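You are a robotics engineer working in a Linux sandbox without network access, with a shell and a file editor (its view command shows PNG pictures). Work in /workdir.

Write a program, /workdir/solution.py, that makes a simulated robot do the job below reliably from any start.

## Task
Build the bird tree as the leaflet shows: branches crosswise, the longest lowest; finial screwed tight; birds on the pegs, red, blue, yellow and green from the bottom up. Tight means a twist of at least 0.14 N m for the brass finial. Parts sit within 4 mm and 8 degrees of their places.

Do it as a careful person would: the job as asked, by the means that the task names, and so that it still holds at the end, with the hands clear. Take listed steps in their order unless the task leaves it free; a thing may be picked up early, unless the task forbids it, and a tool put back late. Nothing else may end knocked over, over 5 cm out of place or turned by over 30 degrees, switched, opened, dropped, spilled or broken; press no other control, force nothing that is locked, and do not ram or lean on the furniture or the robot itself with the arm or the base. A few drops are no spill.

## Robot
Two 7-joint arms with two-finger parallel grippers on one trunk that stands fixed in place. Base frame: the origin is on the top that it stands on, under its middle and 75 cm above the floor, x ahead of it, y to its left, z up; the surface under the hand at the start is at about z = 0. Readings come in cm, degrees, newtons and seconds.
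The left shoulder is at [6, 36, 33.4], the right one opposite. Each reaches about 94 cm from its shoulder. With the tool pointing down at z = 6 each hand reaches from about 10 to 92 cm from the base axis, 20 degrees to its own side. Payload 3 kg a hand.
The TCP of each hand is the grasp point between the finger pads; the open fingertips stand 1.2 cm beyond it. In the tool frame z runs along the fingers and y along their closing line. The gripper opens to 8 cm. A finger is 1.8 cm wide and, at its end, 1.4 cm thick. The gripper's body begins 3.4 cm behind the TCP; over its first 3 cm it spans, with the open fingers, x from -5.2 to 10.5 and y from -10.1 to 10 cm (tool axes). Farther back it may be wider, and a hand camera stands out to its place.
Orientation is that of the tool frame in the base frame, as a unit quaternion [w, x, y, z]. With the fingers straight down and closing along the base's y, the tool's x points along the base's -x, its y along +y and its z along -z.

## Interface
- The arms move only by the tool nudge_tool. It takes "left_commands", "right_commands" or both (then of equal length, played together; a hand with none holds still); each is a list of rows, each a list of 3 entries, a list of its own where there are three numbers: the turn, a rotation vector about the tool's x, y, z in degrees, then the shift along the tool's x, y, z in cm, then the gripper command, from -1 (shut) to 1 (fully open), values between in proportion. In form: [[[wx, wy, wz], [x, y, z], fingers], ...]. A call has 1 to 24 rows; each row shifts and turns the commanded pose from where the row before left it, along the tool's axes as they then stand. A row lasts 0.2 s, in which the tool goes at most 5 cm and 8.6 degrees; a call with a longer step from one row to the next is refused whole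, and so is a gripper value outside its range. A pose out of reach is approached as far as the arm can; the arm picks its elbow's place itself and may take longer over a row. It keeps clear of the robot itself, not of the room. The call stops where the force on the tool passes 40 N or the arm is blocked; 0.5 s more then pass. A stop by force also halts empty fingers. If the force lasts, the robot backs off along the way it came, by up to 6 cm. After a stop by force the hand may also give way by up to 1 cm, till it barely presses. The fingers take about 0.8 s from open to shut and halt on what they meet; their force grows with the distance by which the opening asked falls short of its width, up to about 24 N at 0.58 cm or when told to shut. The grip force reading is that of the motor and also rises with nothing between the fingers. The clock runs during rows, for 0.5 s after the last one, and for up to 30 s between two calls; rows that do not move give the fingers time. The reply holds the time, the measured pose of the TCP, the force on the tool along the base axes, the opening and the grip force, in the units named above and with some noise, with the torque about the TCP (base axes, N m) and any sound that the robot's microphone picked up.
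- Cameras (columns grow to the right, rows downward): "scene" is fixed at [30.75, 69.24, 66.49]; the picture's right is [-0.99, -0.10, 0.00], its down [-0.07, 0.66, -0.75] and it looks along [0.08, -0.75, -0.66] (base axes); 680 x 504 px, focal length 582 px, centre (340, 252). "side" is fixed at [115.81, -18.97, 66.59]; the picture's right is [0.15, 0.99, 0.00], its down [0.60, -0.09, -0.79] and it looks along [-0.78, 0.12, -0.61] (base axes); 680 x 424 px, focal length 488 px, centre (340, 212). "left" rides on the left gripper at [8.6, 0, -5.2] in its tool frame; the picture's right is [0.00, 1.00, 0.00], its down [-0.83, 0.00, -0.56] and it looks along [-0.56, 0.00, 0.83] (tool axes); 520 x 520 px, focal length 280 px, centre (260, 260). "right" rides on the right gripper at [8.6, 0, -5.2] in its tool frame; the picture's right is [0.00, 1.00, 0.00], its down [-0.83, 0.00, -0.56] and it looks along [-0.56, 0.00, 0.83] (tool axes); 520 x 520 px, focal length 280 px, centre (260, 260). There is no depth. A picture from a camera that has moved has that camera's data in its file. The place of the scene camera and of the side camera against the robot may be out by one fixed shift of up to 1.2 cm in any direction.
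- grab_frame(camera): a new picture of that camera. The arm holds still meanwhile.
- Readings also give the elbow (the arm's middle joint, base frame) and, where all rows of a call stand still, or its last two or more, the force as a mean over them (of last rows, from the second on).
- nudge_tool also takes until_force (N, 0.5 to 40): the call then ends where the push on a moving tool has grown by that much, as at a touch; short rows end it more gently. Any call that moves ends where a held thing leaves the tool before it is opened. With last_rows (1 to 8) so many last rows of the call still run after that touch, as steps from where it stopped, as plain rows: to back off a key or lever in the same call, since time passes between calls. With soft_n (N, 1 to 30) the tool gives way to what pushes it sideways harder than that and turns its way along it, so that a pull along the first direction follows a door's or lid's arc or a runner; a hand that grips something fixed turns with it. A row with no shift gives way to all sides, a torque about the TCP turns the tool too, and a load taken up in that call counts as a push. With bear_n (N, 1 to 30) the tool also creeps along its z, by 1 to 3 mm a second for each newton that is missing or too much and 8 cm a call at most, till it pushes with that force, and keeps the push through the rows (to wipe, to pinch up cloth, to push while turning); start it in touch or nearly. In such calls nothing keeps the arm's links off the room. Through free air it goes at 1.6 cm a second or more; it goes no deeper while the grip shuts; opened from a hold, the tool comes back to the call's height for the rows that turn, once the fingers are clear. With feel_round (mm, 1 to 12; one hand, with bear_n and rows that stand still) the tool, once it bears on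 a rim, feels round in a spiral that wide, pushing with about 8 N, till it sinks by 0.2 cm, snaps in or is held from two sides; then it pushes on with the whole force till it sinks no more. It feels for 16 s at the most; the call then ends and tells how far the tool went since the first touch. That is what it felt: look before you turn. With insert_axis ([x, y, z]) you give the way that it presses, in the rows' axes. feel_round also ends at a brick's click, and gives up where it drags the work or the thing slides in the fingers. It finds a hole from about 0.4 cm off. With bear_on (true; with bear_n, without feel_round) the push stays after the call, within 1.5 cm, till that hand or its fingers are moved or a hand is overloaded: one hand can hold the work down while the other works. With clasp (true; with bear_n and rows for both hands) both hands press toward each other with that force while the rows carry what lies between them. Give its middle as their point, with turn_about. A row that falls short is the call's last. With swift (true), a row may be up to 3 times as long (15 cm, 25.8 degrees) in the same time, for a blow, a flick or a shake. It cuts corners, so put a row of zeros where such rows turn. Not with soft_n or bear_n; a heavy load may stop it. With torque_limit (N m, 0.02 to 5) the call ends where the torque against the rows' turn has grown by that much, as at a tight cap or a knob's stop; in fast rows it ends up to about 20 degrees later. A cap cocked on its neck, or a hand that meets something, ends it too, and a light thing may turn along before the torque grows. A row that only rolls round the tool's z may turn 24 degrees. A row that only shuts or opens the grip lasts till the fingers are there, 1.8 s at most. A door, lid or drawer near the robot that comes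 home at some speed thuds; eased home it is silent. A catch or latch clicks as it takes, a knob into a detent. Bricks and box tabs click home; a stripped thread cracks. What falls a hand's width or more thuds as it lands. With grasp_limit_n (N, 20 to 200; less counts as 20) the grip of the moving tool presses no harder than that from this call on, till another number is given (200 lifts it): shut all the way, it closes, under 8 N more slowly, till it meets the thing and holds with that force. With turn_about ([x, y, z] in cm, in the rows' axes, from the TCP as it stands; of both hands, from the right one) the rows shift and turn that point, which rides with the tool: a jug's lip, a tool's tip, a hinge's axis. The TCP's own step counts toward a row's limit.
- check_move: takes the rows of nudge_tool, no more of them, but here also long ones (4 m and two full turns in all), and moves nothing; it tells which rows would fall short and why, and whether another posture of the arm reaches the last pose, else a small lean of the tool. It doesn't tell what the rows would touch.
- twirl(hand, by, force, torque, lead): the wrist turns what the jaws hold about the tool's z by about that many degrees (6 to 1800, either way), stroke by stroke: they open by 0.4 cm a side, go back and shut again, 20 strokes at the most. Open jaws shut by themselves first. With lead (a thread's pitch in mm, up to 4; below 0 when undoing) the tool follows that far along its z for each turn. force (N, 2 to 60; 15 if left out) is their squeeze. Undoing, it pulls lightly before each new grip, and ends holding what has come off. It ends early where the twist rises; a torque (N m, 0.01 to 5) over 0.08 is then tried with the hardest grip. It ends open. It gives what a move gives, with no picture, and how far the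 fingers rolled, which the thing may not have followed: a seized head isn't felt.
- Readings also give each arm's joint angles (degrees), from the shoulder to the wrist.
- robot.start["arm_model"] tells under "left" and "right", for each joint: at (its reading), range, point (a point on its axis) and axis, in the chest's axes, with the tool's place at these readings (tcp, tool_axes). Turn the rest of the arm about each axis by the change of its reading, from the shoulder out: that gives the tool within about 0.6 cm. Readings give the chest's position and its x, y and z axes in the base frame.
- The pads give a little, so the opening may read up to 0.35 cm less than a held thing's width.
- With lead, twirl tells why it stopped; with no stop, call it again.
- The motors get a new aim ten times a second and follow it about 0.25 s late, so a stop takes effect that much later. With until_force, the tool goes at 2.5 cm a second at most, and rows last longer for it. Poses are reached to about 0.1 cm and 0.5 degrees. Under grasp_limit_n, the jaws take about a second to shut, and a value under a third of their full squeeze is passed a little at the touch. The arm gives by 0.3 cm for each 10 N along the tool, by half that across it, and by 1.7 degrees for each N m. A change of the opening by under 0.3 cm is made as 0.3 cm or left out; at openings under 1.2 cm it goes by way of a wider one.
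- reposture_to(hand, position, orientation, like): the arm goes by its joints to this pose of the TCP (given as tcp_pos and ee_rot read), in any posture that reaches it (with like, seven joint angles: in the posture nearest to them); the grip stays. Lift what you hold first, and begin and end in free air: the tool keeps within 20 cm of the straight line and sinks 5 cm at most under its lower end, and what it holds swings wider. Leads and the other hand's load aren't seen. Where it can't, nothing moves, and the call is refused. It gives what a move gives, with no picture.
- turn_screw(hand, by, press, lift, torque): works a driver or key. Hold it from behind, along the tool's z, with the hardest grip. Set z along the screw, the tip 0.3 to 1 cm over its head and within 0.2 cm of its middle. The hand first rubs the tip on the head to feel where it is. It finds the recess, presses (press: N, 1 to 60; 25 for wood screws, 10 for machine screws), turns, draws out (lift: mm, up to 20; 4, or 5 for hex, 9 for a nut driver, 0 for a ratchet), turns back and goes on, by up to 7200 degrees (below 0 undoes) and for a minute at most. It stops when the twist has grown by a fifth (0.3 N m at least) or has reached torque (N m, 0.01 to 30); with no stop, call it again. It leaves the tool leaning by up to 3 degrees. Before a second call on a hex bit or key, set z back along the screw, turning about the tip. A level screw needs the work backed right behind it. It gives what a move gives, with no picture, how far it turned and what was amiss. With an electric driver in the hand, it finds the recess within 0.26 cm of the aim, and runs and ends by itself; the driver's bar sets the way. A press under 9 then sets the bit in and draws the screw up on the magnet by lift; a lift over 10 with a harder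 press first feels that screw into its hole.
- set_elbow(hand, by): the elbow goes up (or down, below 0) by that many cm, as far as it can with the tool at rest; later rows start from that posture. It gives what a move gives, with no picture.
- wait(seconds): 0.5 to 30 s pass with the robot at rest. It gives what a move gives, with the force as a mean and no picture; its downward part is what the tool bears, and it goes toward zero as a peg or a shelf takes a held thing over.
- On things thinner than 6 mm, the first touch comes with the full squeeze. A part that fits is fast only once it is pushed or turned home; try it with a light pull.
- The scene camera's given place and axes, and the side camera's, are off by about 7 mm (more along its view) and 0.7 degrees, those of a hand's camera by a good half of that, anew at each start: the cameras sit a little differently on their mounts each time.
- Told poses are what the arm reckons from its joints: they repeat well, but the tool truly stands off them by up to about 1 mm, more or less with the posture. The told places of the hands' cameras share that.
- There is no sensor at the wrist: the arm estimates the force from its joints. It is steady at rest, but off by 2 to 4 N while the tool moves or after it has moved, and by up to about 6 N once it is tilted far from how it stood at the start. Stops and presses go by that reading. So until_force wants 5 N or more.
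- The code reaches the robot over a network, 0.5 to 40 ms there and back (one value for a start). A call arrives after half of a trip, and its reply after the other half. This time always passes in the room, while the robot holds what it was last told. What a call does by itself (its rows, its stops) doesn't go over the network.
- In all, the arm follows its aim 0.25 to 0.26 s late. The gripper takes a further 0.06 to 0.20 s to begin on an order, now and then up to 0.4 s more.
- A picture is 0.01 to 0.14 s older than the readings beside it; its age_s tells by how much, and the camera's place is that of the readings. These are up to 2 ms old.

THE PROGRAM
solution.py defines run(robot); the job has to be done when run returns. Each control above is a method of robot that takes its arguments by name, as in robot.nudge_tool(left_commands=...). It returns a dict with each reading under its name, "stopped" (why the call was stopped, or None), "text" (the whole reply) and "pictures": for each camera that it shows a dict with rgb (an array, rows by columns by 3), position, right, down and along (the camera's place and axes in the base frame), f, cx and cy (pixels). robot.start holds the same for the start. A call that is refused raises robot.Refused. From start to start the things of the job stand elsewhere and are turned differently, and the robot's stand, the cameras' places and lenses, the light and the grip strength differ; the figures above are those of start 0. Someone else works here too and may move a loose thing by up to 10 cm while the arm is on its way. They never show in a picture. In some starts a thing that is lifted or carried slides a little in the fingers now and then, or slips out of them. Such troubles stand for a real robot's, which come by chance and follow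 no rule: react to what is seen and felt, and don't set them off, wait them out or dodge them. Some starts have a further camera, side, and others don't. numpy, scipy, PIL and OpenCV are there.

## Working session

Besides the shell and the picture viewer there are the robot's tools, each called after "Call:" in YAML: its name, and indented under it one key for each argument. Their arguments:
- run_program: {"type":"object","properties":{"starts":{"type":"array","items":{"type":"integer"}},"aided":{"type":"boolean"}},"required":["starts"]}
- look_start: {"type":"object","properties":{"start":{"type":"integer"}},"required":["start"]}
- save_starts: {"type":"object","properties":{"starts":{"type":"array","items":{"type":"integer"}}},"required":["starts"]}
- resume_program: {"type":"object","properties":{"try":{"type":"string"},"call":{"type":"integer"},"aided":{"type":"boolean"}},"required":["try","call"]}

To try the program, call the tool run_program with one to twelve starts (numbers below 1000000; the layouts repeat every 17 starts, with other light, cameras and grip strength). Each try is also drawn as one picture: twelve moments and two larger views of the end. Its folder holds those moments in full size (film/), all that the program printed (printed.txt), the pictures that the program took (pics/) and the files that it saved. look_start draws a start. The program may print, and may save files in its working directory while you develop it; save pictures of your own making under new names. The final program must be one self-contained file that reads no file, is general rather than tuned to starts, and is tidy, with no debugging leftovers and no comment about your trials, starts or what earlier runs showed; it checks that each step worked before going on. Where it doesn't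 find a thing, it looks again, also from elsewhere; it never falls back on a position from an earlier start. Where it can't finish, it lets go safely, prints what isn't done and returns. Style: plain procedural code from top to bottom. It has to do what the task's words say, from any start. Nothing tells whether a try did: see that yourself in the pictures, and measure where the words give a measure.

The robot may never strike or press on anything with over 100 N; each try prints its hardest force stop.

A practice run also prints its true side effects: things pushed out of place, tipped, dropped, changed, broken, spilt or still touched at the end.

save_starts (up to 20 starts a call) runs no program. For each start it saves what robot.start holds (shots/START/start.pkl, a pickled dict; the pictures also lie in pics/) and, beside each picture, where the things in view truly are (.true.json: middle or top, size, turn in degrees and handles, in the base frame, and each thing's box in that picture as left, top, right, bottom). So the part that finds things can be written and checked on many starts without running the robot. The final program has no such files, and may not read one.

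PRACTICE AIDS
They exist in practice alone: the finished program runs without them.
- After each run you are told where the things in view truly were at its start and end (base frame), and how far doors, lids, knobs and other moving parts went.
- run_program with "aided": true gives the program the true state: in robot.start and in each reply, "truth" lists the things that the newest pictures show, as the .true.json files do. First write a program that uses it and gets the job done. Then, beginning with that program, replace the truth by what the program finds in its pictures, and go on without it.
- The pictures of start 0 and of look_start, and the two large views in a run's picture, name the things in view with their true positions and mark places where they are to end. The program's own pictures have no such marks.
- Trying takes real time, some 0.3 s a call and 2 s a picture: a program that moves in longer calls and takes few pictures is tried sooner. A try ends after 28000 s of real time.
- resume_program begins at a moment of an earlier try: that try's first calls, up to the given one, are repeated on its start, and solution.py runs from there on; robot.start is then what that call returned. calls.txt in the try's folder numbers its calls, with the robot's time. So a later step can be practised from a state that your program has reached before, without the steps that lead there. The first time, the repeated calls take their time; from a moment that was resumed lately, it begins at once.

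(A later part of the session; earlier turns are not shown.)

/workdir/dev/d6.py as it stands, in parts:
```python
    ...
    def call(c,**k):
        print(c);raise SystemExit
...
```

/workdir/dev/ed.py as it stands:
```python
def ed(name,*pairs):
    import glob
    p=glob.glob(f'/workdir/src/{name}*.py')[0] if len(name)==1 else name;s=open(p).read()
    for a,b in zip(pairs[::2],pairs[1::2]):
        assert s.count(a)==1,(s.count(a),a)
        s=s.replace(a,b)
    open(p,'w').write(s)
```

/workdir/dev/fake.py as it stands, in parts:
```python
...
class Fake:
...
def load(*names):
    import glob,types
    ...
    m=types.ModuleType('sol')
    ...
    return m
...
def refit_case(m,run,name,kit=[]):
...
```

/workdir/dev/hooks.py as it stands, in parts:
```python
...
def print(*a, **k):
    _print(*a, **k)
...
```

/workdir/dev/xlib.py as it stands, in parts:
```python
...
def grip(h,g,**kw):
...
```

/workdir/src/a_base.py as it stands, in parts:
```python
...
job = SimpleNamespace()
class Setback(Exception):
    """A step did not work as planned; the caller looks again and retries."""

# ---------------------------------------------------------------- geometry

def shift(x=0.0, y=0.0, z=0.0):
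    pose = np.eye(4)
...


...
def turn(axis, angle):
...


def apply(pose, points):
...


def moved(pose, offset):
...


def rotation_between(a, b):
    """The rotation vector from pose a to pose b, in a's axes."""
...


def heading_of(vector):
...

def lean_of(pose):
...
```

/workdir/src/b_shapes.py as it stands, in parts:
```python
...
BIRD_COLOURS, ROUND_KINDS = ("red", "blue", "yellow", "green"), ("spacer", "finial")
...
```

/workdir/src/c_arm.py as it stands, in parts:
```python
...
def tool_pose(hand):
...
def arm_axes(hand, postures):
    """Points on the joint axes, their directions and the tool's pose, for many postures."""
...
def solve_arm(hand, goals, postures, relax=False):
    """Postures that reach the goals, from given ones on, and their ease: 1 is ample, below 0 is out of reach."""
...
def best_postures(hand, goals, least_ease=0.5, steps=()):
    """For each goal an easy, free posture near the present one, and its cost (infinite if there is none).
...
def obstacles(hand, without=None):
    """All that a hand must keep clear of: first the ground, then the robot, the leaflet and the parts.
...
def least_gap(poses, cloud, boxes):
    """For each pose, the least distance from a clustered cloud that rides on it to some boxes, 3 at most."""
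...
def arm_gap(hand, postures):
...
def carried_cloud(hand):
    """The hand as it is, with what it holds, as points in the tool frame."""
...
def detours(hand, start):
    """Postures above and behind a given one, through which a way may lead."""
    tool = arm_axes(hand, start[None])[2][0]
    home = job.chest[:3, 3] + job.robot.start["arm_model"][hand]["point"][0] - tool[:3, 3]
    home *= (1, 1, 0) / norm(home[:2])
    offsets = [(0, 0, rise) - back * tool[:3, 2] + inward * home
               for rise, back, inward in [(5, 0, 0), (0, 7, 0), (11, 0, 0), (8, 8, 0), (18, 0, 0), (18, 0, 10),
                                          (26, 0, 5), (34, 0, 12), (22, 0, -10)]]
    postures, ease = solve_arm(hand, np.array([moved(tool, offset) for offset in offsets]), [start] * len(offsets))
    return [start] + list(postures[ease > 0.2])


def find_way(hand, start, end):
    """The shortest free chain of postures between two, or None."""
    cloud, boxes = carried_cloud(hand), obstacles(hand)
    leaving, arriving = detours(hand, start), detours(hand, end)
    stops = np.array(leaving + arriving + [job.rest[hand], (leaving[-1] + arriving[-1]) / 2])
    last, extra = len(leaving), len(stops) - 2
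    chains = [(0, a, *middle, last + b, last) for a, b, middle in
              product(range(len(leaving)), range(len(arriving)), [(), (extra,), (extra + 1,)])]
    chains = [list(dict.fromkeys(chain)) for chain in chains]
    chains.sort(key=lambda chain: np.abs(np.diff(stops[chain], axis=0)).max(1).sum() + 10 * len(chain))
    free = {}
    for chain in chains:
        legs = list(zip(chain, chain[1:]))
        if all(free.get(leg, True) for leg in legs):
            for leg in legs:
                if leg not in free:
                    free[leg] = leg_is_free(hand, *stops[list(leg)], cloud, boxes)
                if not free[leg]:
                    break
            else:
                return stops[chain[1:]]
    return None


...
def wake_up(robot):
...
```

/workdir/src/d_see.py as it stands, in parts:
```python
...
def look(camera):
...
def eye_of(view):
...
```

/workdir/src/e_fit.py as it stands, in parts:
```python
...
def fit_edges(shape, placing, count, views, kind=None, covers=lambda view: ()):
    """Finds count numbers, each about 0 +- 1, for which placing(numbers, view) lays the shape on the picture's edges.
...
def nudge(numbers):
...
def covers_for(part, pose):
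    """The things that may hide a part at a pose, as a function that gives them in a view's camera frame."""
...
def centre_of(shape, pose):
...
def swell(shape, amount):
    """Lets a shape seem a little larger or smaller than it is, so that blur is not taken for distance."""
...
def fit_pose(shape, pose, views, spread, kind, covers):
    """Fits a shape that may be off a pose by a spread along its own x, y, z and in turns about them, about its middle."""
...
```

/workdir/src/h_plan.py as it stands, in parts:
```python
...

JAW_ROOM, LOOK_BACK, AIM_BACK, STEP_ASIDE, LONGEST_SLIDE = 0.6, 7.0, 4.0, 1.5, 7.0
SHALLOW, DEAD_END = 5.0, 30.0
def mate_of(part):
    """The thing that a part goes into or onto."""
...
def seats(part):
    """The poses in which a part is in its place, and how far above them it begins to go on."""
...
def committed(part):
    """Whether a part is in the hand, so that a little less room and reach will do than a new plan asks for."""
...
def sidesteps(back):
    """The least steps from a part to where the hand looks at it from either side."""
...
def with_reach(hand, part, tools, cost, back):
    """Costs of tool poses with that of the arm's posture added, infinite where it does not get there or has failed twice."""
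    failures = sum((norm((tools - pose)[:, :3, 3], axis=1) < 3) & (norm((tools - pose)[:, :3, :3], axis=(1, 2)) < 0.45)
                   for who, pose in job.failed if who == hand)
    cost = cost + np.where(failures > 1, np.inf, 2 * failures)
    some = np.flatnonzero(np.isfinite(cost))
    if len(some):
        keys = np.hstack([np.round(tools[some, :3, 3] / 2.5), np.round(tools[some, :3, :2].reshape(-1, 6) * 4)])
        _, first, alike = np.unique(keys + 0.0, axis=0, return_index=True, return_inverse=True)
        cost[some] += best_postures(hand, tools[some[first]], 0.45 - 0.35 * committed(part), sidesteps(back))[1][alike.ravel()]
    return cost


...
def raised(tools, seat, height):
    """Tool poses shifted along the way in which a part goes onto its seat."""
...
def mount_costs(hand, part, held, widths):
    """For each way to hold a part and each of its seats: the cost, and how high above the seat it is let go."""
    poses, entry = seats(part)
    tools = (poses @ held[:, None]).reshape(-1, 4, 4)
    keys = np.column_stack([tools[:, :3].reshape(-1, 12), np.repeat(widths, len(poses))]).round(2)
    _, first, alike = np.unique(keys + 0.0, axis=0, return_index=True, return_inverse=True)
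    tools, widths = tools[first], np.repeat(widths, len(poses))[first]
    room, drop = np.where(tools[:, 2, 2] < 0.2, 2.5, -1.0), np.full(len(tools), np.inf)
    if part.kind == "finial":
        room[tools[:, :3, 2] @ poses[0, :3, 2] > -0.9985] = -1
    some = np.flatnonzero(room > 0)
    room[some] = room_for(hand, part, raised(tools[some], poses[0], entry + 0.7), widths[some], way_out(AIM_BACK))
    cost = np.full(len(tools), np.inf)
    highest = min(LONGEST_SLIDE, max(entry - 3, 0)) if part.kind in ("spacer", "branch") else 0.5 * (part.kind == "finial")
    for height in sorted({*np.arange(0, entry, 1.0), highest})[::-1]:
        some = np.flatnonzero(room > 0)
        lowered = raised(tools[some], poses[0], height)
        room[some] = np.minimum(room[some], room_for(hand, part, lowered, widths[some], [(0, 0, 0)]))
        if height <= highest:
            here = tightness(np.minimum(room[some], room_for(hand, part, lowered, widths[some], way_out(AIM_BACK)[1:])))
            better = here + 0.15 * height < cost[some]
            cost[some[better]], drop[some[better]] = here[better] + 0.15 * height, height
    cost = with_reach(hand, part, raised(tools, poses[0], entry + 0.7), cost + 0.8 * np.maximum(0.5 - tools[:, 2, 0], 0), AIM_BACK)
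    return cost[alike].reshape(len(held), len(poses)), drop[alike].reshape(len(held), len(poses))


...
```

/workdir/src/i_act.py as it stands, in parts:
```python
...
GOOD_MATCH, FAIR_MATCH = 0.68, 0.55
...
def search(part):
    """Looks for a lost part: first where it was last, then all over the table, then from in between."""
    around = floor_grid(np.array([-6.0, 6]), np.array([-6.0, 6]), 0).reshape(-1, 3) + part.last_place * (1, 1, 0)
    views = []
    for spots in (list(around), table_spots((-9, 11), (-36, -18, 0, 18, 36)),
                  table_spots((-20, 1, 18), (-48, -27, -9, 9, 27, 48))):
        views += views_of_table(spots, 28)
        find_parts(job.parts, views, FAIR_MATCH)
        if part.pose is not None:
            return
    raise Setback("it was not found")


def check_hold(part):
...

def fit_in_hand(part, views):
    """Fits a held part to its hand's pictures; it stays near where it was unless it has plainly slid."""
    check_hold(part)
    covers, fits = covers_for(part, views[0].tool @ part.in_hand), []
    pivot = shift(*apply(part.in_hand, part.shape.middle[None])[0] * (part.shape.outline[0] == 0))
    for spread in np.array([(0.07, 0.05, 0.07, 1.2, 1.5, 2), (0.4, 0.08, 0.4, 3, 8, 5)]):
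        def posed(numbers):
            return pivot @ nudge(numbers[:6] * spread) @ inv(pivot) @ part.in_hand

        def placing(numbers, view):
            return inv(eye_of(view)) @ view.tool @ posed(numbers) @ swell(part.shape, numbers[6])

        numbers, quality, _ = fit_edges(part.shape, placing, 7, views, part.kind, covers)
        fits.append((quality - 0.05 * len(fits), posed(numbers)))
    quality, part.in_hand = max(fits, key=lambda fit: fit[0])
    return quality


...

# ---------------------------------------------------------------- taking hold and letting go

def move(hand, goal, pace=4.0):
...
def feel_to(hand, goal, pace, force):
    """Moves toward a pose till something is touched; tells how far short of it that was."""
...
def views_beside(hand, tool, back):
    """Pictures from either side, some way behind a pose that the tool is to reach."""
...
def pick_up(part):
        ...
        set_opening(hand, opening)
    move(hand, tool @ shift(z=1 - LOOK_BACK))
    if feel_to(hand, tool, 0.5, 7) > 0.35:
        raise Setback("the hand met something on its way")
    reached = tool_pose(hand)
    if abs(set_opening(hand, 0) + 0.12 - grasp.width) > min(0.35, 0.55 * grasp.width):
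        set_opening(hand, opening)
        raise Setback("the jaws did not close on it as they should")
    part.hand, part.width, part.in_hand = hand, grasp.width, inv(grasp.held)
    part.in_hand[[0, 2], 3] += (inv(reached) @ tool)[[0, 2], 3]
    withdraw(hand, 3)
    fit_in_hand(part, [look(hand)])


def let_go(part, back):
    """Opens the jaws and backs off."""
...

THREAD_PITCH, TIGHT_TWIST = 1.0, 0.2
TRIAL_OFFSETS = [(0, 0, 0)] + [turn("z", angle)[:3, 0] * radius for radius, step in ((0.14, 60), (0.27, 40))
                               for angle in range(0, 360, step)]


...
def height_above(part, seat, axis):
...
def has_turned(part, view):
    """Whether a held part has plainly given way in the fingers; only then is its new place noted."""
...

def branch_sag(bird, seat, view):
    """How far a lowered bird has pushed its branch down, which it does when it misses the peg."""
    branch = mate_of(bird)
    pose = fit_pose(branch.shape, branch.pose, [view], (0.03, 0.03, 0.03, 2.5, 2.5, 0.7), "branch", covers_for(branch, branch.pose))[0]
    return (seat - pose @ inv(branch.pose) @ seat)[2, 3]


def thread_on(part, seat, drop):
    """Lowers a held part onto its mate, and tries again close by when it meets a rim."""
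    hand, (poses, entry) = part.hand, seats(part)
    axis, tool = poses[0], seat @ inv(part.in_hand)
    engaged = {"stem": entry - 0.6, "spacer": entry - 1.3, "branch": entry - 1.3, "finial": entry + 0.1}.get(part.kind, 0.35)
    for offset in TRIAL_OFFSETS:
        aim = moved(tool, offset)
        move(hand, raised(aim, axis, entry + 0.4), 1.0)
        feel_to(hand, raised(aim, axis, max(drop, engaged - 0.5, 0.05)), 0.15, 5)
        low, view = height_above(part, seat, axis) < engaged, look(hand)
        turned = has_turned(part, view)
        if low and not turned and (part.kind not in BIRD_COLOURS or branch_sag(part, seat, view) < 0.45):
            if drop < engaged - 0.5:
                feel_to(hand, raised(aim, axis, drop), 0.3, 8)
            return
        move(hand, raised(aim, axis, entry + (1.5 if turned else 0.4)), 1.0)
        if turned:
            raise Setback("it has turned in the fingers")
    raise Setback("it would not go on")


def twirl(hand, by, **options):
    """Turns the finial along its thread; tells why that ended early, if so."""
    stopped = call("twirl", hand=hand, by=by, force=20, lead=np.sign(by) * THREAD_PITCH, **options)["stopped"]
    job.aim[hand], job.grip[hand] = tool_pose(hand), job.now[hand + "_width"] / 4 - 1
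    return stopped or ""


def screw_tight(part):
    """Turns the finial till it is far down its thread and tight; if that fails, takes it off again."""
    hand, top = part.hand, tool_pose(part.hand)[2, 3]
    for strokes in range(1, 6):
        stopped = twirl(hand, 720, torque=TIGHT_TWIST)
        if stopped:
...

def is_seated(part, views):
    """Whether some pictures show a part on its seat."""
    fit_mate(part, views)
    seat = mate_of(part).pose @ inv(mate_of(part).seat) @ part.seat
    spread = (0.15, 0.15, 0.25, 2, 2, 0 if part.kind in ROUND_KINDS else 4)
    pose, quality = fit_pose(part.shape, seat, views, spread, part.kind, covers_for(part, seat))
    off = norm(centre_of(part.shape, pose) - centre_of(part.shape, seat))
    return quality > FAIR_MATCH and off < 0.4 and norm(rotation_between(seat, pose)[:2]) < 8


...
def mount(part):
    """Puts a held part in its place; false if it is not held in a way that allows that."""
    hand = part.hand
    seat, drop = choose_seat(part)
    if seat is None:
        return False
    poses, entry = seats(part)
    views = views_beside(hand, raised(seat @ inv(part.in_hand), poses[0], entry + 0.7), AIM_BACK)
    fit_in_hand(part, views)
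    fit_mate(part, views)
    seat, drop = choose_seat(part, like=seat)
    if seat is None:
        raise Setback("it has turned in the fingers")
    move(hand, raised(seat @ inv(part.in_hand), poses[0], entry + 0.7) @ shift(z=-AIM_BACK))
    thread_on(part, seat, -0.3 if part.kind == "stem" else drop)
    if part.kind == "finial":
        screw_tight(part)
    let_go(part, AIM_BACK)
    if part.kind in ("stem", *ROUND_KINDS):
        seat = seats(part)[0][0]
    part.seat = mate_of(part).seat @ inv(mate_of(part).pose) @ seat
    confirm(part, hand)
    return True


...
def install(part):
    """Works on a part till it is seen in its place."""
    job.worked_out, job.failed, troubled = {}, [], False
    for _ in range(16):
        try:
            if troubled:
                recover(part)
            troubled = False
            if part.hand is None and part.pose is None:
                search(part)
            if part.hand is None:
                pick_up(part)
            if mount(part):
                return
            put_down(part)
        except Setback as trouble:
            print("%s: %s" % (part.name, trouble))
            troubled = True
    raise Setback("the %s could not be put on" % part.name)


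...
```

View /workdir/dev/o.png

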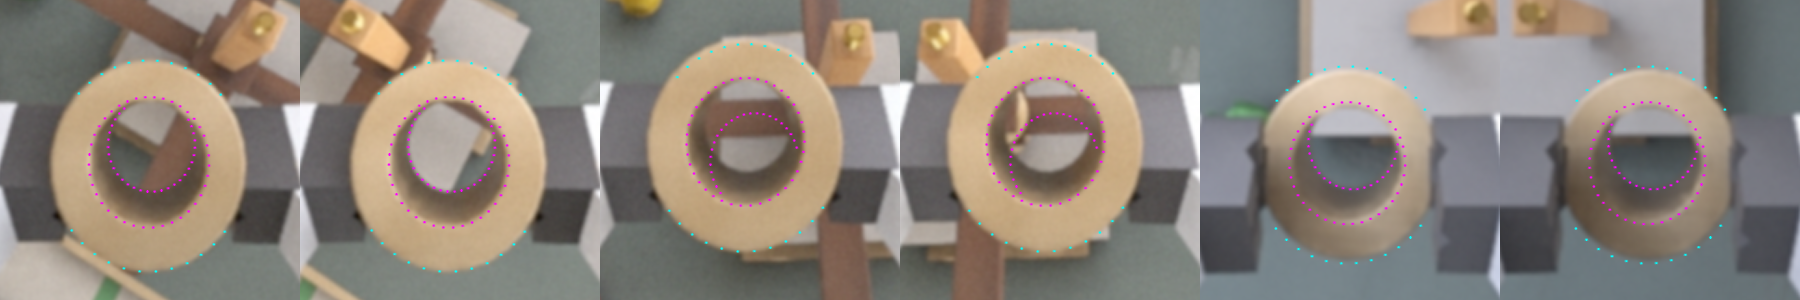

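```bash
cd /workdir/dev && cat > /tmp/p3.py <<'EOF'
from ed import ed
s=open('../src/i_act.py').read()
a=s.index('def fit_in_hand');b=s.index('# ---------------------------------------------------------------- taking hold')
s=s[:a]+'''def fit_held(part, start, views, spread):
    """A held part's pose in the hand, fitted from a guess on, with its match and how swollen it looks."""
    covers = covers_for(part, views[0].tool @ start)
    pivot = shift(*centre_of(part.shape, start) * (part.shape.outline[0] == 0))

    def posed(numbers):
        return pivot @ nudge(numbers[:6] * spread[:6]) @ inv(pivot) @ start

    def placing(numbers, view):
        return inv(eye_of(view)) @ view.tool @ posed(numbers) @ swell(part.shape, (part.swelling or 0) + numbers[6] * spread[6])

    numbers, quality, _ = fit_edges(part.shape, placing, 7, views, part.kind, covers)
    return posed(numbers), quality, (part.swelling or 0) + numbers[6] * spread[6]


def fit_in_hand(part, views):
    """Fits a held part to its hand's pictures; it stays near where it was unless it has plainly slid or turned."""
    check_hold(part)
    swelling = 1.0 if part.swelling is None else 0.3
    narrow, wide = (0.07, 0.05, 0.07, 1.2, 1.5, 2, swelling), (0.4, 0.08, 0.4, 3, 8, 5, 0.3)
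    pose, quality, swelling = fit_held(part, part.in_hand, views, narrow)
    pivot, down = shift(*centre_of(part.shape, pose) * (part.shape.outline[0] == 0)), -views[0].tool[2, :3] * (1, 0, 1)
    starts = [pose, moved(pose, down), *(pivot @ turn("y", angle) @ inv(pivot) @ pose for angle in (-14, 14))]
    other = max((fit_held(part, start, views, wide) for start in starts), key=lambda fit: fit[1])[0]
    other, better, _ = fit_held(part, other, views, (0.2, 0.05, 0.2, 1.2, 3, 2, 0.3))
    if better > quality + 0.06:
        pose, quality = other, better
    elif part.swelling is None:
        part.swelling = swelling
    if part.kind == "stem":
        pose = pose @ turn("z", (heading_of(pose[1]) + 45) % 90 - 45)  # The flat pads square it up.
    part.in_hand = pose
    return quality


def fit_mate(part, views):
    """Fits the thing that a part is to go on to the pictures of the hand that brings it."""
    mate = mate_of(part)
    tilt = 3.0 if sum(other.built for other in job.parts if other.kind == part.kind) == 1 else 1.0
    spread = {None: (0.1, 0.1, 0.05, 0, 0, 0.3), "stem": (0.15, 0.15, 0.07, 0.8, 0.8, 2), "branch": (0.15, 0.15, 0.12, 0.5, tilt, 2.5)}
    pose, quality = fit_pose(mate.shape, mate.seat, views, spread[mate.kind], mate.kind, covers_for(mate, mate.seat))
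    if quality > 0.4:
        mate.pose = pose
    return quality


'''+s[b:]
a=s.index('def branch_sag');b=s.index('def is_seated')
s=s[:a]+'''def branch_sag(bird, seat, view):
    """How far a lowered bird has pushed its branch down, which it does when it misses the peg."""
    branch = mate_of(bird)
    pose = fit_pose(branch.shape, branch.pose, [view], (0.05, 0.05, 0.03, 0.3, 3, 0.7), "branch", covers_for(branch, branch.pose))[0]
    return (seat - pose @ inv(branch.pose) @ seat)[2, 3]


def trial_seats(part, seat):
    """A seat, then ever farther places on a spiral round it; the close-fitting stem is also turned a little."""
    spacing, count, twist = (0.043, 30, 1.3) if part.kind == "stem" else (0.09, 12, 0)
    return [moved(seat, turn("z", 137.5 * k)[:3, 0] * spacing * np.sqrt(k)) @ turn("z", twist * ((k + 1) % 3 - 1))
            for k in range(count)]


def thread_on(part, seat, drop):
    """Lowers a held part onto its mate, and tries again close by when it meets a rim."""
    hand, (poses, entry) = part.hand, seats(part)
    axis = poses[0]
    engaged = {"stem": entry - 0.6, "spacer": entry - 1.3, "branch": entry - 1.3, "finial": entry + 0.1}.get(part.kind, 0.35)
    for trial in trial_seats(part, seat):
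        aim = trial @ inv(part.in_hand)
        move(hand, raised(aim, axis, entry + 0.4), 1.0)
        feel_to(hand, raised(aim, axis, max(drop, engaged - 0.5, 0.05)), 0.15, 5)
        if height_above(part, seat, axis) < engaged:
            view = look(hand)
            if has_turned(part, view):
                break
            if part.kind not in BIRD_COLOURS or branch_sag(part, seat, view) < 0.55:
                if drop < engaged - 0.5:
                    feel_to(hand, raised(aim, axis, drop), 0.3, 8)
                return
        move(hand, raised(aim, axis, entry + 0.4), 1.0)
    move(hand, raised(aim, axis, entry + HOVER), 1.0)
    part.misses += 1
    raise Setback("it would not go on")


def twirl(hand, by, **options):
    """Turns the finial along its thread; tells how far, and why that ended early, if so."""
    reply = call("twirl", hand=hand, by=by, force=20, lead=np.sign(by) * THREAD_PITCH, **options)
    job.aim[hand], job.grip[hand] = tool_pose(hand), job.now[hand + "_width"] / 4 - 1
    return reply.get("fingers rolled", 0), reply["stopped"] or ""


def screw_tight(part):
    """Turns the finial till it is tight after enough turns; where it binds early, backs it off and starts again."""
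    hand, turned = part.hand, 0
    for _ in range(9):
        rolled, stopped = twirl(hand, 720, torque=TIGHT_TWIST)
        turned += rolled
        if "rose to the torque" in stopped and turned > 360 * LEAST_TURNS:
            return
        if stopped and rolled < 45:
            twirl(hand, -min(turned + 90, 1800))
            turned = 0
    let_go(part, AIM_BACK)
    raise Failure("the finial does not screw down tight")


'''+s[b:]
open('../src/i_act.py','w').write(s)
ed('i','''THREAD_PITCH, TIGHT_TWIST = 1.0, 0.2
TRIAL_OFFSETS = [(0, 0, 0)] + [turn("z", angle)[:3, 0] * radius for radius, step in ((0.14, 60), (0.27, 40))
                               for angle in range(0, 360, step)]
''','''THREAD_PITCH, TIGHT_TWIST, LEAST_TURNS = 1.0, 0.2, 4.5
''',
'''    part.hand, part.width, part.in_hand = hand, grasp.width, inv(grasp.held)
''','''    part.hand, part.width, part.in_hand, part.swelling, part.misses = hand, grasp.width, inv(grasp.held), None, 0
''',
'''    if seat is None:
        return False
    poses, entry = seats(part)
    views = views_beside(hand, raised(seat @ inv(part.in_hand), poses[0], entry + 0.7), AIM_BACK)''',
'''    if seat is None or part.misses > 1:
        return False
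    poses, entry = seats(part)
    views = views_beside(hand, raised(seat @ inv(part.in_hand), poses[0], entry + HOVER), AIM_BACK)''',
'''        raise Setback("it has turned in the fingers")
    move(hand, raised(seat @ inv(part.in_hand), poses[0], entry + 0.7) @ shift(z=-AIM_BACK))
''','''        raise Setback("it cannot go on as it is held")
    hover = raised(seat @ inv(part.in_hand), poses[0], entry + HOVER)
    move(hand, hover @ shift(z=-AIM_BACK))
    move(hand, hover, 1.5)
''',
'return quality > FAIR_MATCH and off < 0.4','return quality > FAIR_MATCH - 0.1 * (part.kind == "stem") and off < 0.4',
'''    for _ in range(16):
        try:''','''    for _ in range(22):
        try:''',
'''    raise Setback("the %s could not be put on" % part.name)''','''    raise Failure("the %s could not be put on" % part.name)''',
'''    except Setback as trouble:
        print("Giving up''','''    except (Setback, Failure) as trouble:
        print("Giving up''',
'''    raise Setback("it was not found")''','''    raise Failure("the %s was not found" % part.name)''')
ed('a','''

# ---------------------------------------------------------------- geometry''','''

class Failure(Exception):
    """The job cannot be finished."""


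# ---------------------------------------------------------------- geometry''')
ed('h','JAW_ROOM, LOOK_BACK, AIM_BACK, STEP_ASIDE, LONGEST_SLIDE = 0.6, 7.0, 4.0, 1.5, 7.0','JAW_ROOM, LOOK_BACK, AIM_BACK, STEP_ASIDE, HOVER, LONGEST_SLIDE = 0.6, 7.0, 4.0, 1.5, 1.5, 7.0',
'raised(tools[some], poses[0], entry + 0.7), widths','raised(tools[some], poses[0], entry + HOVER), widths',
'np.arange(0, entry, 1.0), highest','np.arange(0, entry + 1, 1.0), highest',
'raised(tools, poses[0], entry + 0.7), cost','raised(tools, poses[0], entry + HOVER), cost',
'''        cost[some] += best_postures(hand, tools[some[first]], 0.45 - 0.35 * committed(part), sidesteps(back))[1][alike.ravel()]
''','''        least_ease = 0.45 - 0.35 * committed(part)
        postures, effort = best_postures(hand, tools[some[first]], least_ease, sidesteps(back))
        cost[some] += effort[alike.ravel()]
        some, postures = some[np.isfinite(cost[some])], postures[alike.ravel()][np.isfinite(cost[some])]
        if len(some):
            postures, ease = solve_arm(hand, tools[some], postures)
            cost[some[(ease < 0.7 * least_ease) | (arm_gap(hand, postures) < 1 + least_ease)]] = np.inf
''')
ed('c','''    offsets = [(0, 0, rise) - back * tool[:3, 2] + inward * home
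               for rise, back, inward in [(5, 0, 0), (0, 7, 0), (11, 0, 0), (8, 8, 0), (18, 0, 0), (18, 0, 10),
                                          (26, 0, 5), (34, 0, 12), (22, 0, -10)]]
    postures, ease = solve_arm(hand, np.array([moved(tool, offset) for offset in offsets]), [start] * len(offsets))
    return [start] + list(postures[ease > 0.2])
''','''    offsets = [(0, 0, rise) - back * tool[:3, 2] + inward * home
               for rise, back, inward in [(5, 0, 0), (0, 7, 0), (11, 0, 0), (8, 8, 0), (18, 0, 0), (18, 0, 10),
                                          (26, 0, 5), (34, 0, 12), (22, 0, -10)]]
    offsets += [(job.site @ turn("z", angle))[:3, 0] * 7 + (0, 0, 1) for angle in range(0, 360, 45)]
    tools = np.array([moved(tool, offset) for offset in offsets])
    postures, ease = solve_arm(hand, tools, [start] * len(offsets))
    roomy = np.minimum(least_gap(tools, carried_cloud(hand), obstacles(hand)), arm_gap(hand, postures)) > 1
    return [start] + list(postures[(ease > 0.2) & roomy])
''',
'"""Postures above and behind a given one, through which a way may lead."""','"""Free postures above, behind and beside a given one, through which a way may lead."""',
'''    chains = [list(dict.fromkeys(chain)) for chain in chains]
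''','''    blocked = least_gap(arm_axes(hand, stops)[2], cloud, boxes) < 1
    blocked |= arm_gap(hand, stops) < 1
    chains = [list(dict.fromkeys(chain)) for chain in chains]
    chains = [chain for chain in chains if not blocked[chain[1:-1]].any()]
''')
ed('c','''    tools = np.array([moved(tool, offset) for offset in offsets])
    postures, ease = solve_arm(hand, tools, [start] * len(offsets))
    roomy = np.minimum(least_gap(tools, carried_cloud(hand), obstacles(hand)), arm_gap(hand, postures)) > 1
    return [start] + list(postures[(ease > 0.2) & roomy])
''','''    postures, ease = solve_arm(hand, np.array([moved(tool, offset) for offset in offsets]), [start] * len(offsets))
    return [start] + list(postures[ease > 0.2])
''','"""Free postures above,','"""Postures above,',
'''    blocked = least_gap(arm_axes(hand, stops)[2], cloud, boxes) < 1
    blocked |= arm_gap(hand, stops) < 1
''','''    blocked = np.minimum(least_gap(arm_axes(hand, stops)[2], cloud, boxes), arm_gap(hand, stops)) < 1
''')
EOF
PYTHONPATH=. python /tmp/p3.py; cat > d7.py <<'EOF'
"d7.py runs: repeats all in-hand fits in order, carrying the state on; error stats vs truth"
from fake import *
import sys,os,time
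np.set_printoptions(precision=2,suppress=True,linewidth=200)
m=load();m.wake_up(Fake(1));E={}
for run in sys.argv[1:]:
    d=glob.glob(f'/workdir/runs/{run}*')[0];last=None;k=0
    log=open(d+'/log.txt').read().split('\n');first={l.split()[0][1:].zfill(4) for l,n in zip(log,log[1:]) if 'in hand' in l and 'mount' in n and 'SETB' not in n}
    for f in sorted(glob.glob(f'{d}/fits/*_hand.pkl')):
        n=os.path.basename(f)[:4];k=0 if n in first else k+1
        if k>2: continue
        part,V,D=refit_case(m,run,n+'_hand')
        if part.kind=='finial': continue
        if k: part.in_hand,part.swelling=last
        else: part.swelling=None
        P=part.in_hand;t0=time.time();q=m.fit_in_hand(part,V);last=part.in_hand,part.swelling;W=V[-1].tool@part.in_hand
        off={'stem':(0,0,10),'branch':(0,0,.925),'spacer':(0,0,1.6)}.get(part.kind,(-.39,0,1.86));c=m.apply(W,np.array([off]))[0]
        T=D['truth'];T=T['things'] if isinstance(T,dict) else T;t=min(T,key=lambda t:np.linalg.norm(c-t['centre']));e=np.linalg.norm(c-t['centre'])
        if e>1.5: continue
        r=np.linalg.norm(m.rotation_between(P,part.in_hand));s=np.linalg.norm(m.centre_of(part.shape,P)-m.centre_of(part.shape,part.in_hand));dl=abs(m.lean_of(W)-t['tilt'])
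        E.setdefault('bird' if part.kind in m.BIRD_COLOURS else part.kind,[]).append((e,min(dl,abs(180-dl)),time.time()-t0))
        if e>.27 or r>5 or s>.3 or 4<dl<170: print(run,n,part.kind,k,f"q{q:.2f} r{r:.0f} s{s:.2f} l{m.lean_of(W):.0f}/{t['tilt']} e{e:.2f} sw",part.swelling and round(part.swelling,1),flush=True)
for k,v in E.items(): print(k,len(v),np.percentile(v,[50,90],axis=0).T.ravel())
EOF
export OMP_NUM_THREADS=1; python d7.py 015_start17 015_start19 015_start20 > /tmp/a.txt & python d7.py 015_start21 015_start24 015_start27 015_start31 > /tmp/b.txt; wait; cat /tmp/a.txt /tmp/b.txt
```

```text
015_start19 0078 stem 2 q0.47 r3 s0.18 l3/0 e0.30 sw 0.6
015_start19 0131 spacer 1 q0.64 r3 s1.43 l3/3 e0.18 sw -0.9
stem 9 [0.13 0.22 0.86 2.04 0.4  0.44]
spacer 36 [0.1  0.17 0.45 0.86 0.39 0.43]
branch 27 [0.1  0.17 0.44 1.03 0.4  0.44]
bird 85 [0.1  0.16 0.58 1.36 0.41 0.46]
015_start21 0424 red 2 q0.72 r10 s0.18 l8/2 e0.21 sw 0.1
015_start24 0078 stem 2 q0.52 r2 s0.52 l2/0 e0.59 sw -0.3
015_start27 0166 spacer 0 q0.75 r16 s0.34 l90/90 e0.12 sw None
015_start27 0574 yellow 0 q0.63 r3 s0.42 l107/107 e0.15 sw None
stem 15 [0.09 0.15 0.36 0.88 0.39 0.42]
spacer 40 [0.08 0.14 0.28 0.76 0.4  0.44]
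branch 30 [0.11 0.15 0.75 1.5  0.4  0.45]
bird 76 [0.09 0.15 0.51 1.04 0.41 0.46]
```

```bash
cd /workdir; wc -l src/*.py dev/hooks.py; cat mk.sh; cat src/a_base.py src/b_shapes.py
```

```text
   106 src/a_base.py
   143 src/b_shapes.py
   307 src/c_arm.py
   111 src/d_see.py
   204 src/e_fit.py
   102 src/f_survey.py
   204 src/g_find.py
   318 src/h_plan.py
   448 src/i_act.py
   142 dev/hooks.py
  2085 total
#!/bin/bash
# mk.sh [run call [experiment.py]]  builds solution.py with practice hooks
cd /workdir
(for f in src/*.py; do cat $f; echo; done; if [ -n "$1" ]; then echo "_RESUME=('$1',$2)"; else echo "_RESUME=None"; fi; cat dev/hooks.py $3) > solution.py
python -c "import ast;ast.parse(open('solution.py').read())" && python -m pyflakes solution.py 2>/dev/null | grep -v "redefinition of unused '_'" | head
"""Builds the bird tree: stem, spacers and branches, finial, birds.

Lengths are in cm and angles in degrees. A pose is a 4 x 4 matrix in the base frame.
Each part is found by fitting its shape to the hand cameras' pictures, carried along
paths checked against a model of the table, and looked at again once it is in place.
"""
from itertools import product
from types import SimpleNamespace

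import cv2
import numpy as np
from numpy.linalg import inv, norm
from scipy import ndimage
from scipy.spatial import ConvexHull
from scipy.spatial.transform import Rotation

HANDS = ("left", "right")
job = SimpleNamespace()


class Setback(Exception):
    """A step did not work as planned; the caller looks again and retries."""


class Failure(Exception):
    """The job cannot be finished."""


# ---------------------------------------------------------------- geometry

def shift(x=0.0, y=0.0, z=0.0):
    pose = np.eye(4)
    pose[:3, 3] = x, y, z
    return pose


def spin(vector):
    """The pose that turns by a rotation vector."""
    pose = np.eye(4)
    pose[:3, :3] = Rotation.from_rotvec(vector, degrees=True).as_matrix()
    return pose


def turn(axis, angle):
    return spin([angle * (axis == name) for name in "xyz"])


def apply(pose, points):
    return points @ np.swapaxes(pose[..., :3, :3], -1, -2) + pose[..., None, :3, 3]


def moved(pose, offset):
    return shift(*offset) @ pose


def rotation_between(a, b):
    """The rotation vector from pose a to pose b, in a's axes."""
    relative = np.swapaxes(a[..., :3, :3], -1, -2) @ b[..., :3, :3]
    return Rotation.from_matrix(relative).as_rotvec(degrees=True)


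def heading_of(vector):
    return np.degrees(np.arctan2(vector[1], vector[0]))


def lean_of(pose):
    return np.degrees(np.arccos(np.clip(pose[..., 2, 2], -1, 1)))


def pointing(heading, tilt=0.0):
    """The tool's turn when its camera looks toward a heading; a positive tilt lowers the camera."""
    return turn("z", heading) @ turn("y", 180 - tilt)


def block(low, high, frame=np.eye(4), rounding=0.0):
    """An obstacle: a box between two corners in a frame, with rounded edges."""
    low, high = np.array(low, float), np.array(high, float)
    return frame @ shift(*(low + high) / 2), (high - low) / 2 - rounding, rounding


def ball(centre, radius):
    return shift(*centre), np.zeros(3), radius


def skin(box, spacing):
    """Points spread over the faces of a box."""
    frame, half = box[0], box[1] + box[2]
    ticks = [np.linspace(-h, h, int(np.ceil(2 * h / spacing)) + 1) for h in half]
    points = np.array(list(product(*ticks)))
    return apply(frame, points[(np.abs(points) > half - 1e-6).any(1)])


def gaps(points, boxes):
    """The distance of each point to the nearest of some boxes, below zero inside one."""
    points = points.astype(np.float32)
    nearest = np.full(points.shape[:-1], 50, np.float32)
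    for frame, half, rounding in boxes:
        frame = inv(frame).astype(np.float32)
        beyond = np.abs(points @ frame[:3, :3].T + frame[:3, 3]) - half.astype(np.float32)
        x, y, z = np.moveaxis(beyond, -1, 0)
        outside = np.sqrt(np.maximum(x, 0) ** 2 + np.maximum(y, 0) ** 2 + np.maximum(z, 0) ** 2)
        inside = np.minimum(np.maximum(np.maximum(x, y), z), 0)
        nearest = np.minimum(nearest, outside + inside - rounding)
    return nearest


# ---------------------------------------------------------------- the shapes of the kit

BOARD_TOP, BOARD_HALF = 1.2, (13.5, 44.0)
BASE_TOP, BASE_HALF, STEM_FOOT = 4.0, 5.5, 1.8
STEM_WOOD, STEM_LENGTH = 19.2, 20.0
SPACER_HEIGHT, BRANCH_THICKNESS, PEG_HEIGHT = 3.2, 1.0, 0.85
BRANCH_LENGTHS = (23.0, 20.0, 15.0, 12.0)
BIRD_COLOURS, ROUND_KINDS = ("red", "blue", "yellow", "green"), ("spacer", "finial")


def lathe(profile, frame=np.eye(4), sides=20):
    """The corners of a turned piece, given as (radius, height) pairs."""
    angles = (np.arange(sides) + 0.5) * 2 * np.pi / sides
    return apply(frame, np.array([(r * np.cos(a), r * np.sin(a), z) for r, z in profile for a in angles]))


def egg(radii, frame, rings=11):
    angles = np.linspace(0.1, np.pi - 0.1, rings)
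    return apply(frame, lathe(zip(np.sin(angles), np.cos(angles)), sides=2 * rings) * radii)


def brick(low, high, frame=np.eye(4)):
    return apply(frame, np.array(list(product(*zip(low, high))), float))


def square(half, z):
    return lathe([(half * np.sqrt(2), z)], sides=4)


def edge_samples(start, end, facing, other_facing, piece):
    length = norm(end - start)
    count = int(np.ceil(length / (0.25 + 0.02 * length)))
    return [(*(start + (end - start) * (k + 0.5) / count), *((end - start) / count), *facing, *other_facing, piece)
            for k in range(count)]


def make_shape(pieces, rims=(), stressed=(), bore=0.0, **more):
    """A shape of convex pieces, with points along their edges and along the rims of its holes.

    The edges of the stressed pieces count for more in a fit.
    """
    planes, samples = [], []
    for piece, corners in enumerate(pieces):
        hull = ConvexHull(corners)
        planes.append(np.unique(hull.equations.round(4), axis=0))
        for face, side in product(range(len(hull.simplices)), range(3)):
            other = hull.neighbors[face, side]
            facing, other_facing = hull.equations[[face, other], :3]
            if other > face and facing @ other_facing < 0.9999:
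                samples += edge_samples(*corners[np.delete(hull.simplices[face], side)], facing, other_facing, piece)
    for corners, up in rims:
        for start, end in zip(corners, np.roll(corners, 1, 0)):
            samples += edge_samples(start, end, (0, 0, up), (0, 0, up), -1)
    samples = np.array(samples)
    keep = np.ones(len(samples), bool)
    for (piece, walls), sign in product(enumerate(planes), (0.03, -0.03)):
        beside = samples[:, :3] + sign * (samples[:, 6:9] - samples[:, 9:12])
        keep &= (samples[:, 12] == piece) | (samples[:, 12] < 0) | ((beside @ walls[:, :3].T + walls[:, 3]).max(1) > 0)
    point, run, facing, other_facing, piece = np.split(samples[keep], [3, 6, 9, 12], 1)
    crease = ((facing * other_facing).sum(1) < 0.6) | (piece[:, 0] < 0)
    return SimpleNamespace(pieces=pieces, corners=np.vstack(pieces), planes=planes, point=point, run=run, facing=facing,
                           other_facing=other_facing, piece=piece[:, 0], crease=crease,
                           stress=np.where(np.isin(piece[:, 0], stressed), 5, 1), bore=bore, **more)


def base_shape():
    return make_shape([brick((-BASE_HALF, -BASE_HALF, BASE_TOP - 0.01), (BASE_HALF, BASE_HALF, BASE_TOP))],
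                      [(square(0.63, BASE_TOP), 1)], middle=np.array([0, 0, BASE_TOP]), outline=(BASE_HALF, BASE_HALF))


def stem_shape():
    """Its frame is at the lower end, z along it."""
    pieces = [brick((-0.58, -0.58, 0.02), (0.58, 0.58, STEM_WOOD - 0.02)), lathe([(0.25, STEM_WOOD), (0.25, STEM_LENGTH)], sides=12)]
    return make_shape(pieces, stressed=[1], middle=np.array([0, 0, 9.6]), outline=(9.0, 0.65), boxes=[block((-0.6, -0.6, 0), (0.6, 0.6, STEM_LENGTH))])


def spacer_shape():
    return make_shape([lathe([(1.5, 0), (1.5, SPACER_HEIGHT)])],
                      [(lathe([(0.93, 0)]), -1), (lathe([(0.93, SPACER_HEIGHT)]), 1)], bore=0.93,
                      middle=np.array([0, 0, 1.6]), outline=(0, 1.6),
                      boxes=[block((-1.5, -1.5, -0.1), (1.5, 1.5, 3.3), rounding=0.9)])


def branch_shape(length):
    """Its frame is under the hub, x along it."""
    half, top = length / 2, BRANCH_THICKNESS
    corners = [shift(x * (half - 0.6), y * 0.3) for x, y in product((-1, 1), repeat=2)]
    pegs = [shift(side * (half - 1.1), 0, top) for side in (-1, 1)]
    pieces = [np.vstack([lathe([(0.59, 0.02), (0.59, top - 0.02)], corner, 16) for corner in corners]),
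              brick((-1.39, -1.39, 0.02), (1.39, 1.39, top - 0.02))]
    pieces += [lathe([(0.18, 0), (0.18, PEG_HEIGHT - 0.15), (0.08, PEG_HEIGHT)], peg, 12) for peg in pegs]
    boxes = [block((-half, -0.9, 0), (half, 0.9, top)), block((-1.4, -1.4, 0), (1.4, 1.4, top))]
    boxes += [block((-0.25, -0.25, 0), (0.25, 0.25, PEG_HEIGHT), peg) for peg in pegs]
    return make_shape(pieces, [(square(0.65, top), 1), (square(0.65, 0), -1)], [2, 3], middle=np.array([0, 0, 0.5]),
                      outline=(half - 0.9, 0.95), boxes=boxes, pegs=pegs)


def finial_shape():
    return make_shape([lathe([(1.21, 0), (1.21, 1.58), (0.62, 2.54), (0.02, 3.03)], sides=24)],
                      middle=np.array([0, 0, 1.2]), outline=(0, 1.25),
                      boxes=[block((-1.25, -1.25, -0.2), (1.25, 1.25, 3.0), rounding=0.9)])


def bird_shape():
    """Its frame is under the foot, x where the beak points."""
    tail = (0, -0.52, -0.13), (1.6, 0.52, 0.13), shift(-2.1, 0, 2.21) @ turn("y", 35)
    body = [(1.4 * np.sqrt(1 - ((z - 1.1) / 1.7) ** 2), z) for z in np.arange(0, 2.8, 0.3)]
    pieces = [lathe(body, sides=24), egg((0.87, 0.87, 0.88), shift(0.3, 0, 2.84), 13), brick(*tail),
              lathe([(0.27, -0.6), (0.01, 0)], shift(1.78, 0, 2.85) @ turn("y", 90), 10)]
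    pieces += [egg((0.96, 0.22, 0.61), shift(-0.19, side * 1.26, 1.41) @ turn("y", 22), 9) for side in (-1, 1)]
    boxes = [block((-1.4, -1.4, -0.25), (1.4, 1.4, 2.6), rounding=1.25), ball((0.3, 0, 2.84), 0.87), block(*tail)]
    return make_shape(pieces, middle=np.array([0, 0, 1.5]), outline=(0, 1.45), boxes=boxes)


def kit():
    """All parts in the order in which they go on, each with the level of the tree that it belongs to."""
    def part(name, kind, shape, level):
        return SimpleNamespace(name=name, kind=kind, shape=shape, level=level, pose=None, hand=None, built=False,
                               last_place=job.site[:3, 3])

    spacer, bird = spacer_shape(), bird_shape()
    parts = [part("stem", "stem", stem_shape(), 0)]
    for level, length in enumerate(BRANCH_LENGTHS):
        parts += [part("spacer %d" % (level + 1), "spacer", spacer, level),
                  part("%d cm branch" % length, "branch", branch_shape(length), level)]
    parts.append(part("finial", "finial", finial_shape(), 4))
    for (level, colour), which in product(enumerate(BIRD_COLOURS), ("first", "second")):
        parts.append(part("%s %s bird" % (which, colour), colour, bird, level))
    return parts


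def furniture(site):
    """The board, the base between its cleats, and the two rests for the stem."""
    (x, y), half = BOARD_HALF, BASE_HALF
    return [block((-x, -y, -1), (x, y, BOARD_TOP), site), block((-half, -half, 0), (half, half, BASE_TOP), site),
            block((-half - 1, -2.8, 0), (half + 1, 2.8, 2.3), site), block((-2.8, -half - 1, 0), (2.8, half + 1, 2.3), site),
            block((-12.6, -33.5, 0), (-9, -32.5, 1.9), site), block((-12.6, -20.9, 0), (-9, -19.9, 1.9), site)]


def part_boxes(part, pose):
    return [(pose @ frame, half, rounding) for frame, half, rounding in part.shape.boxes]
```

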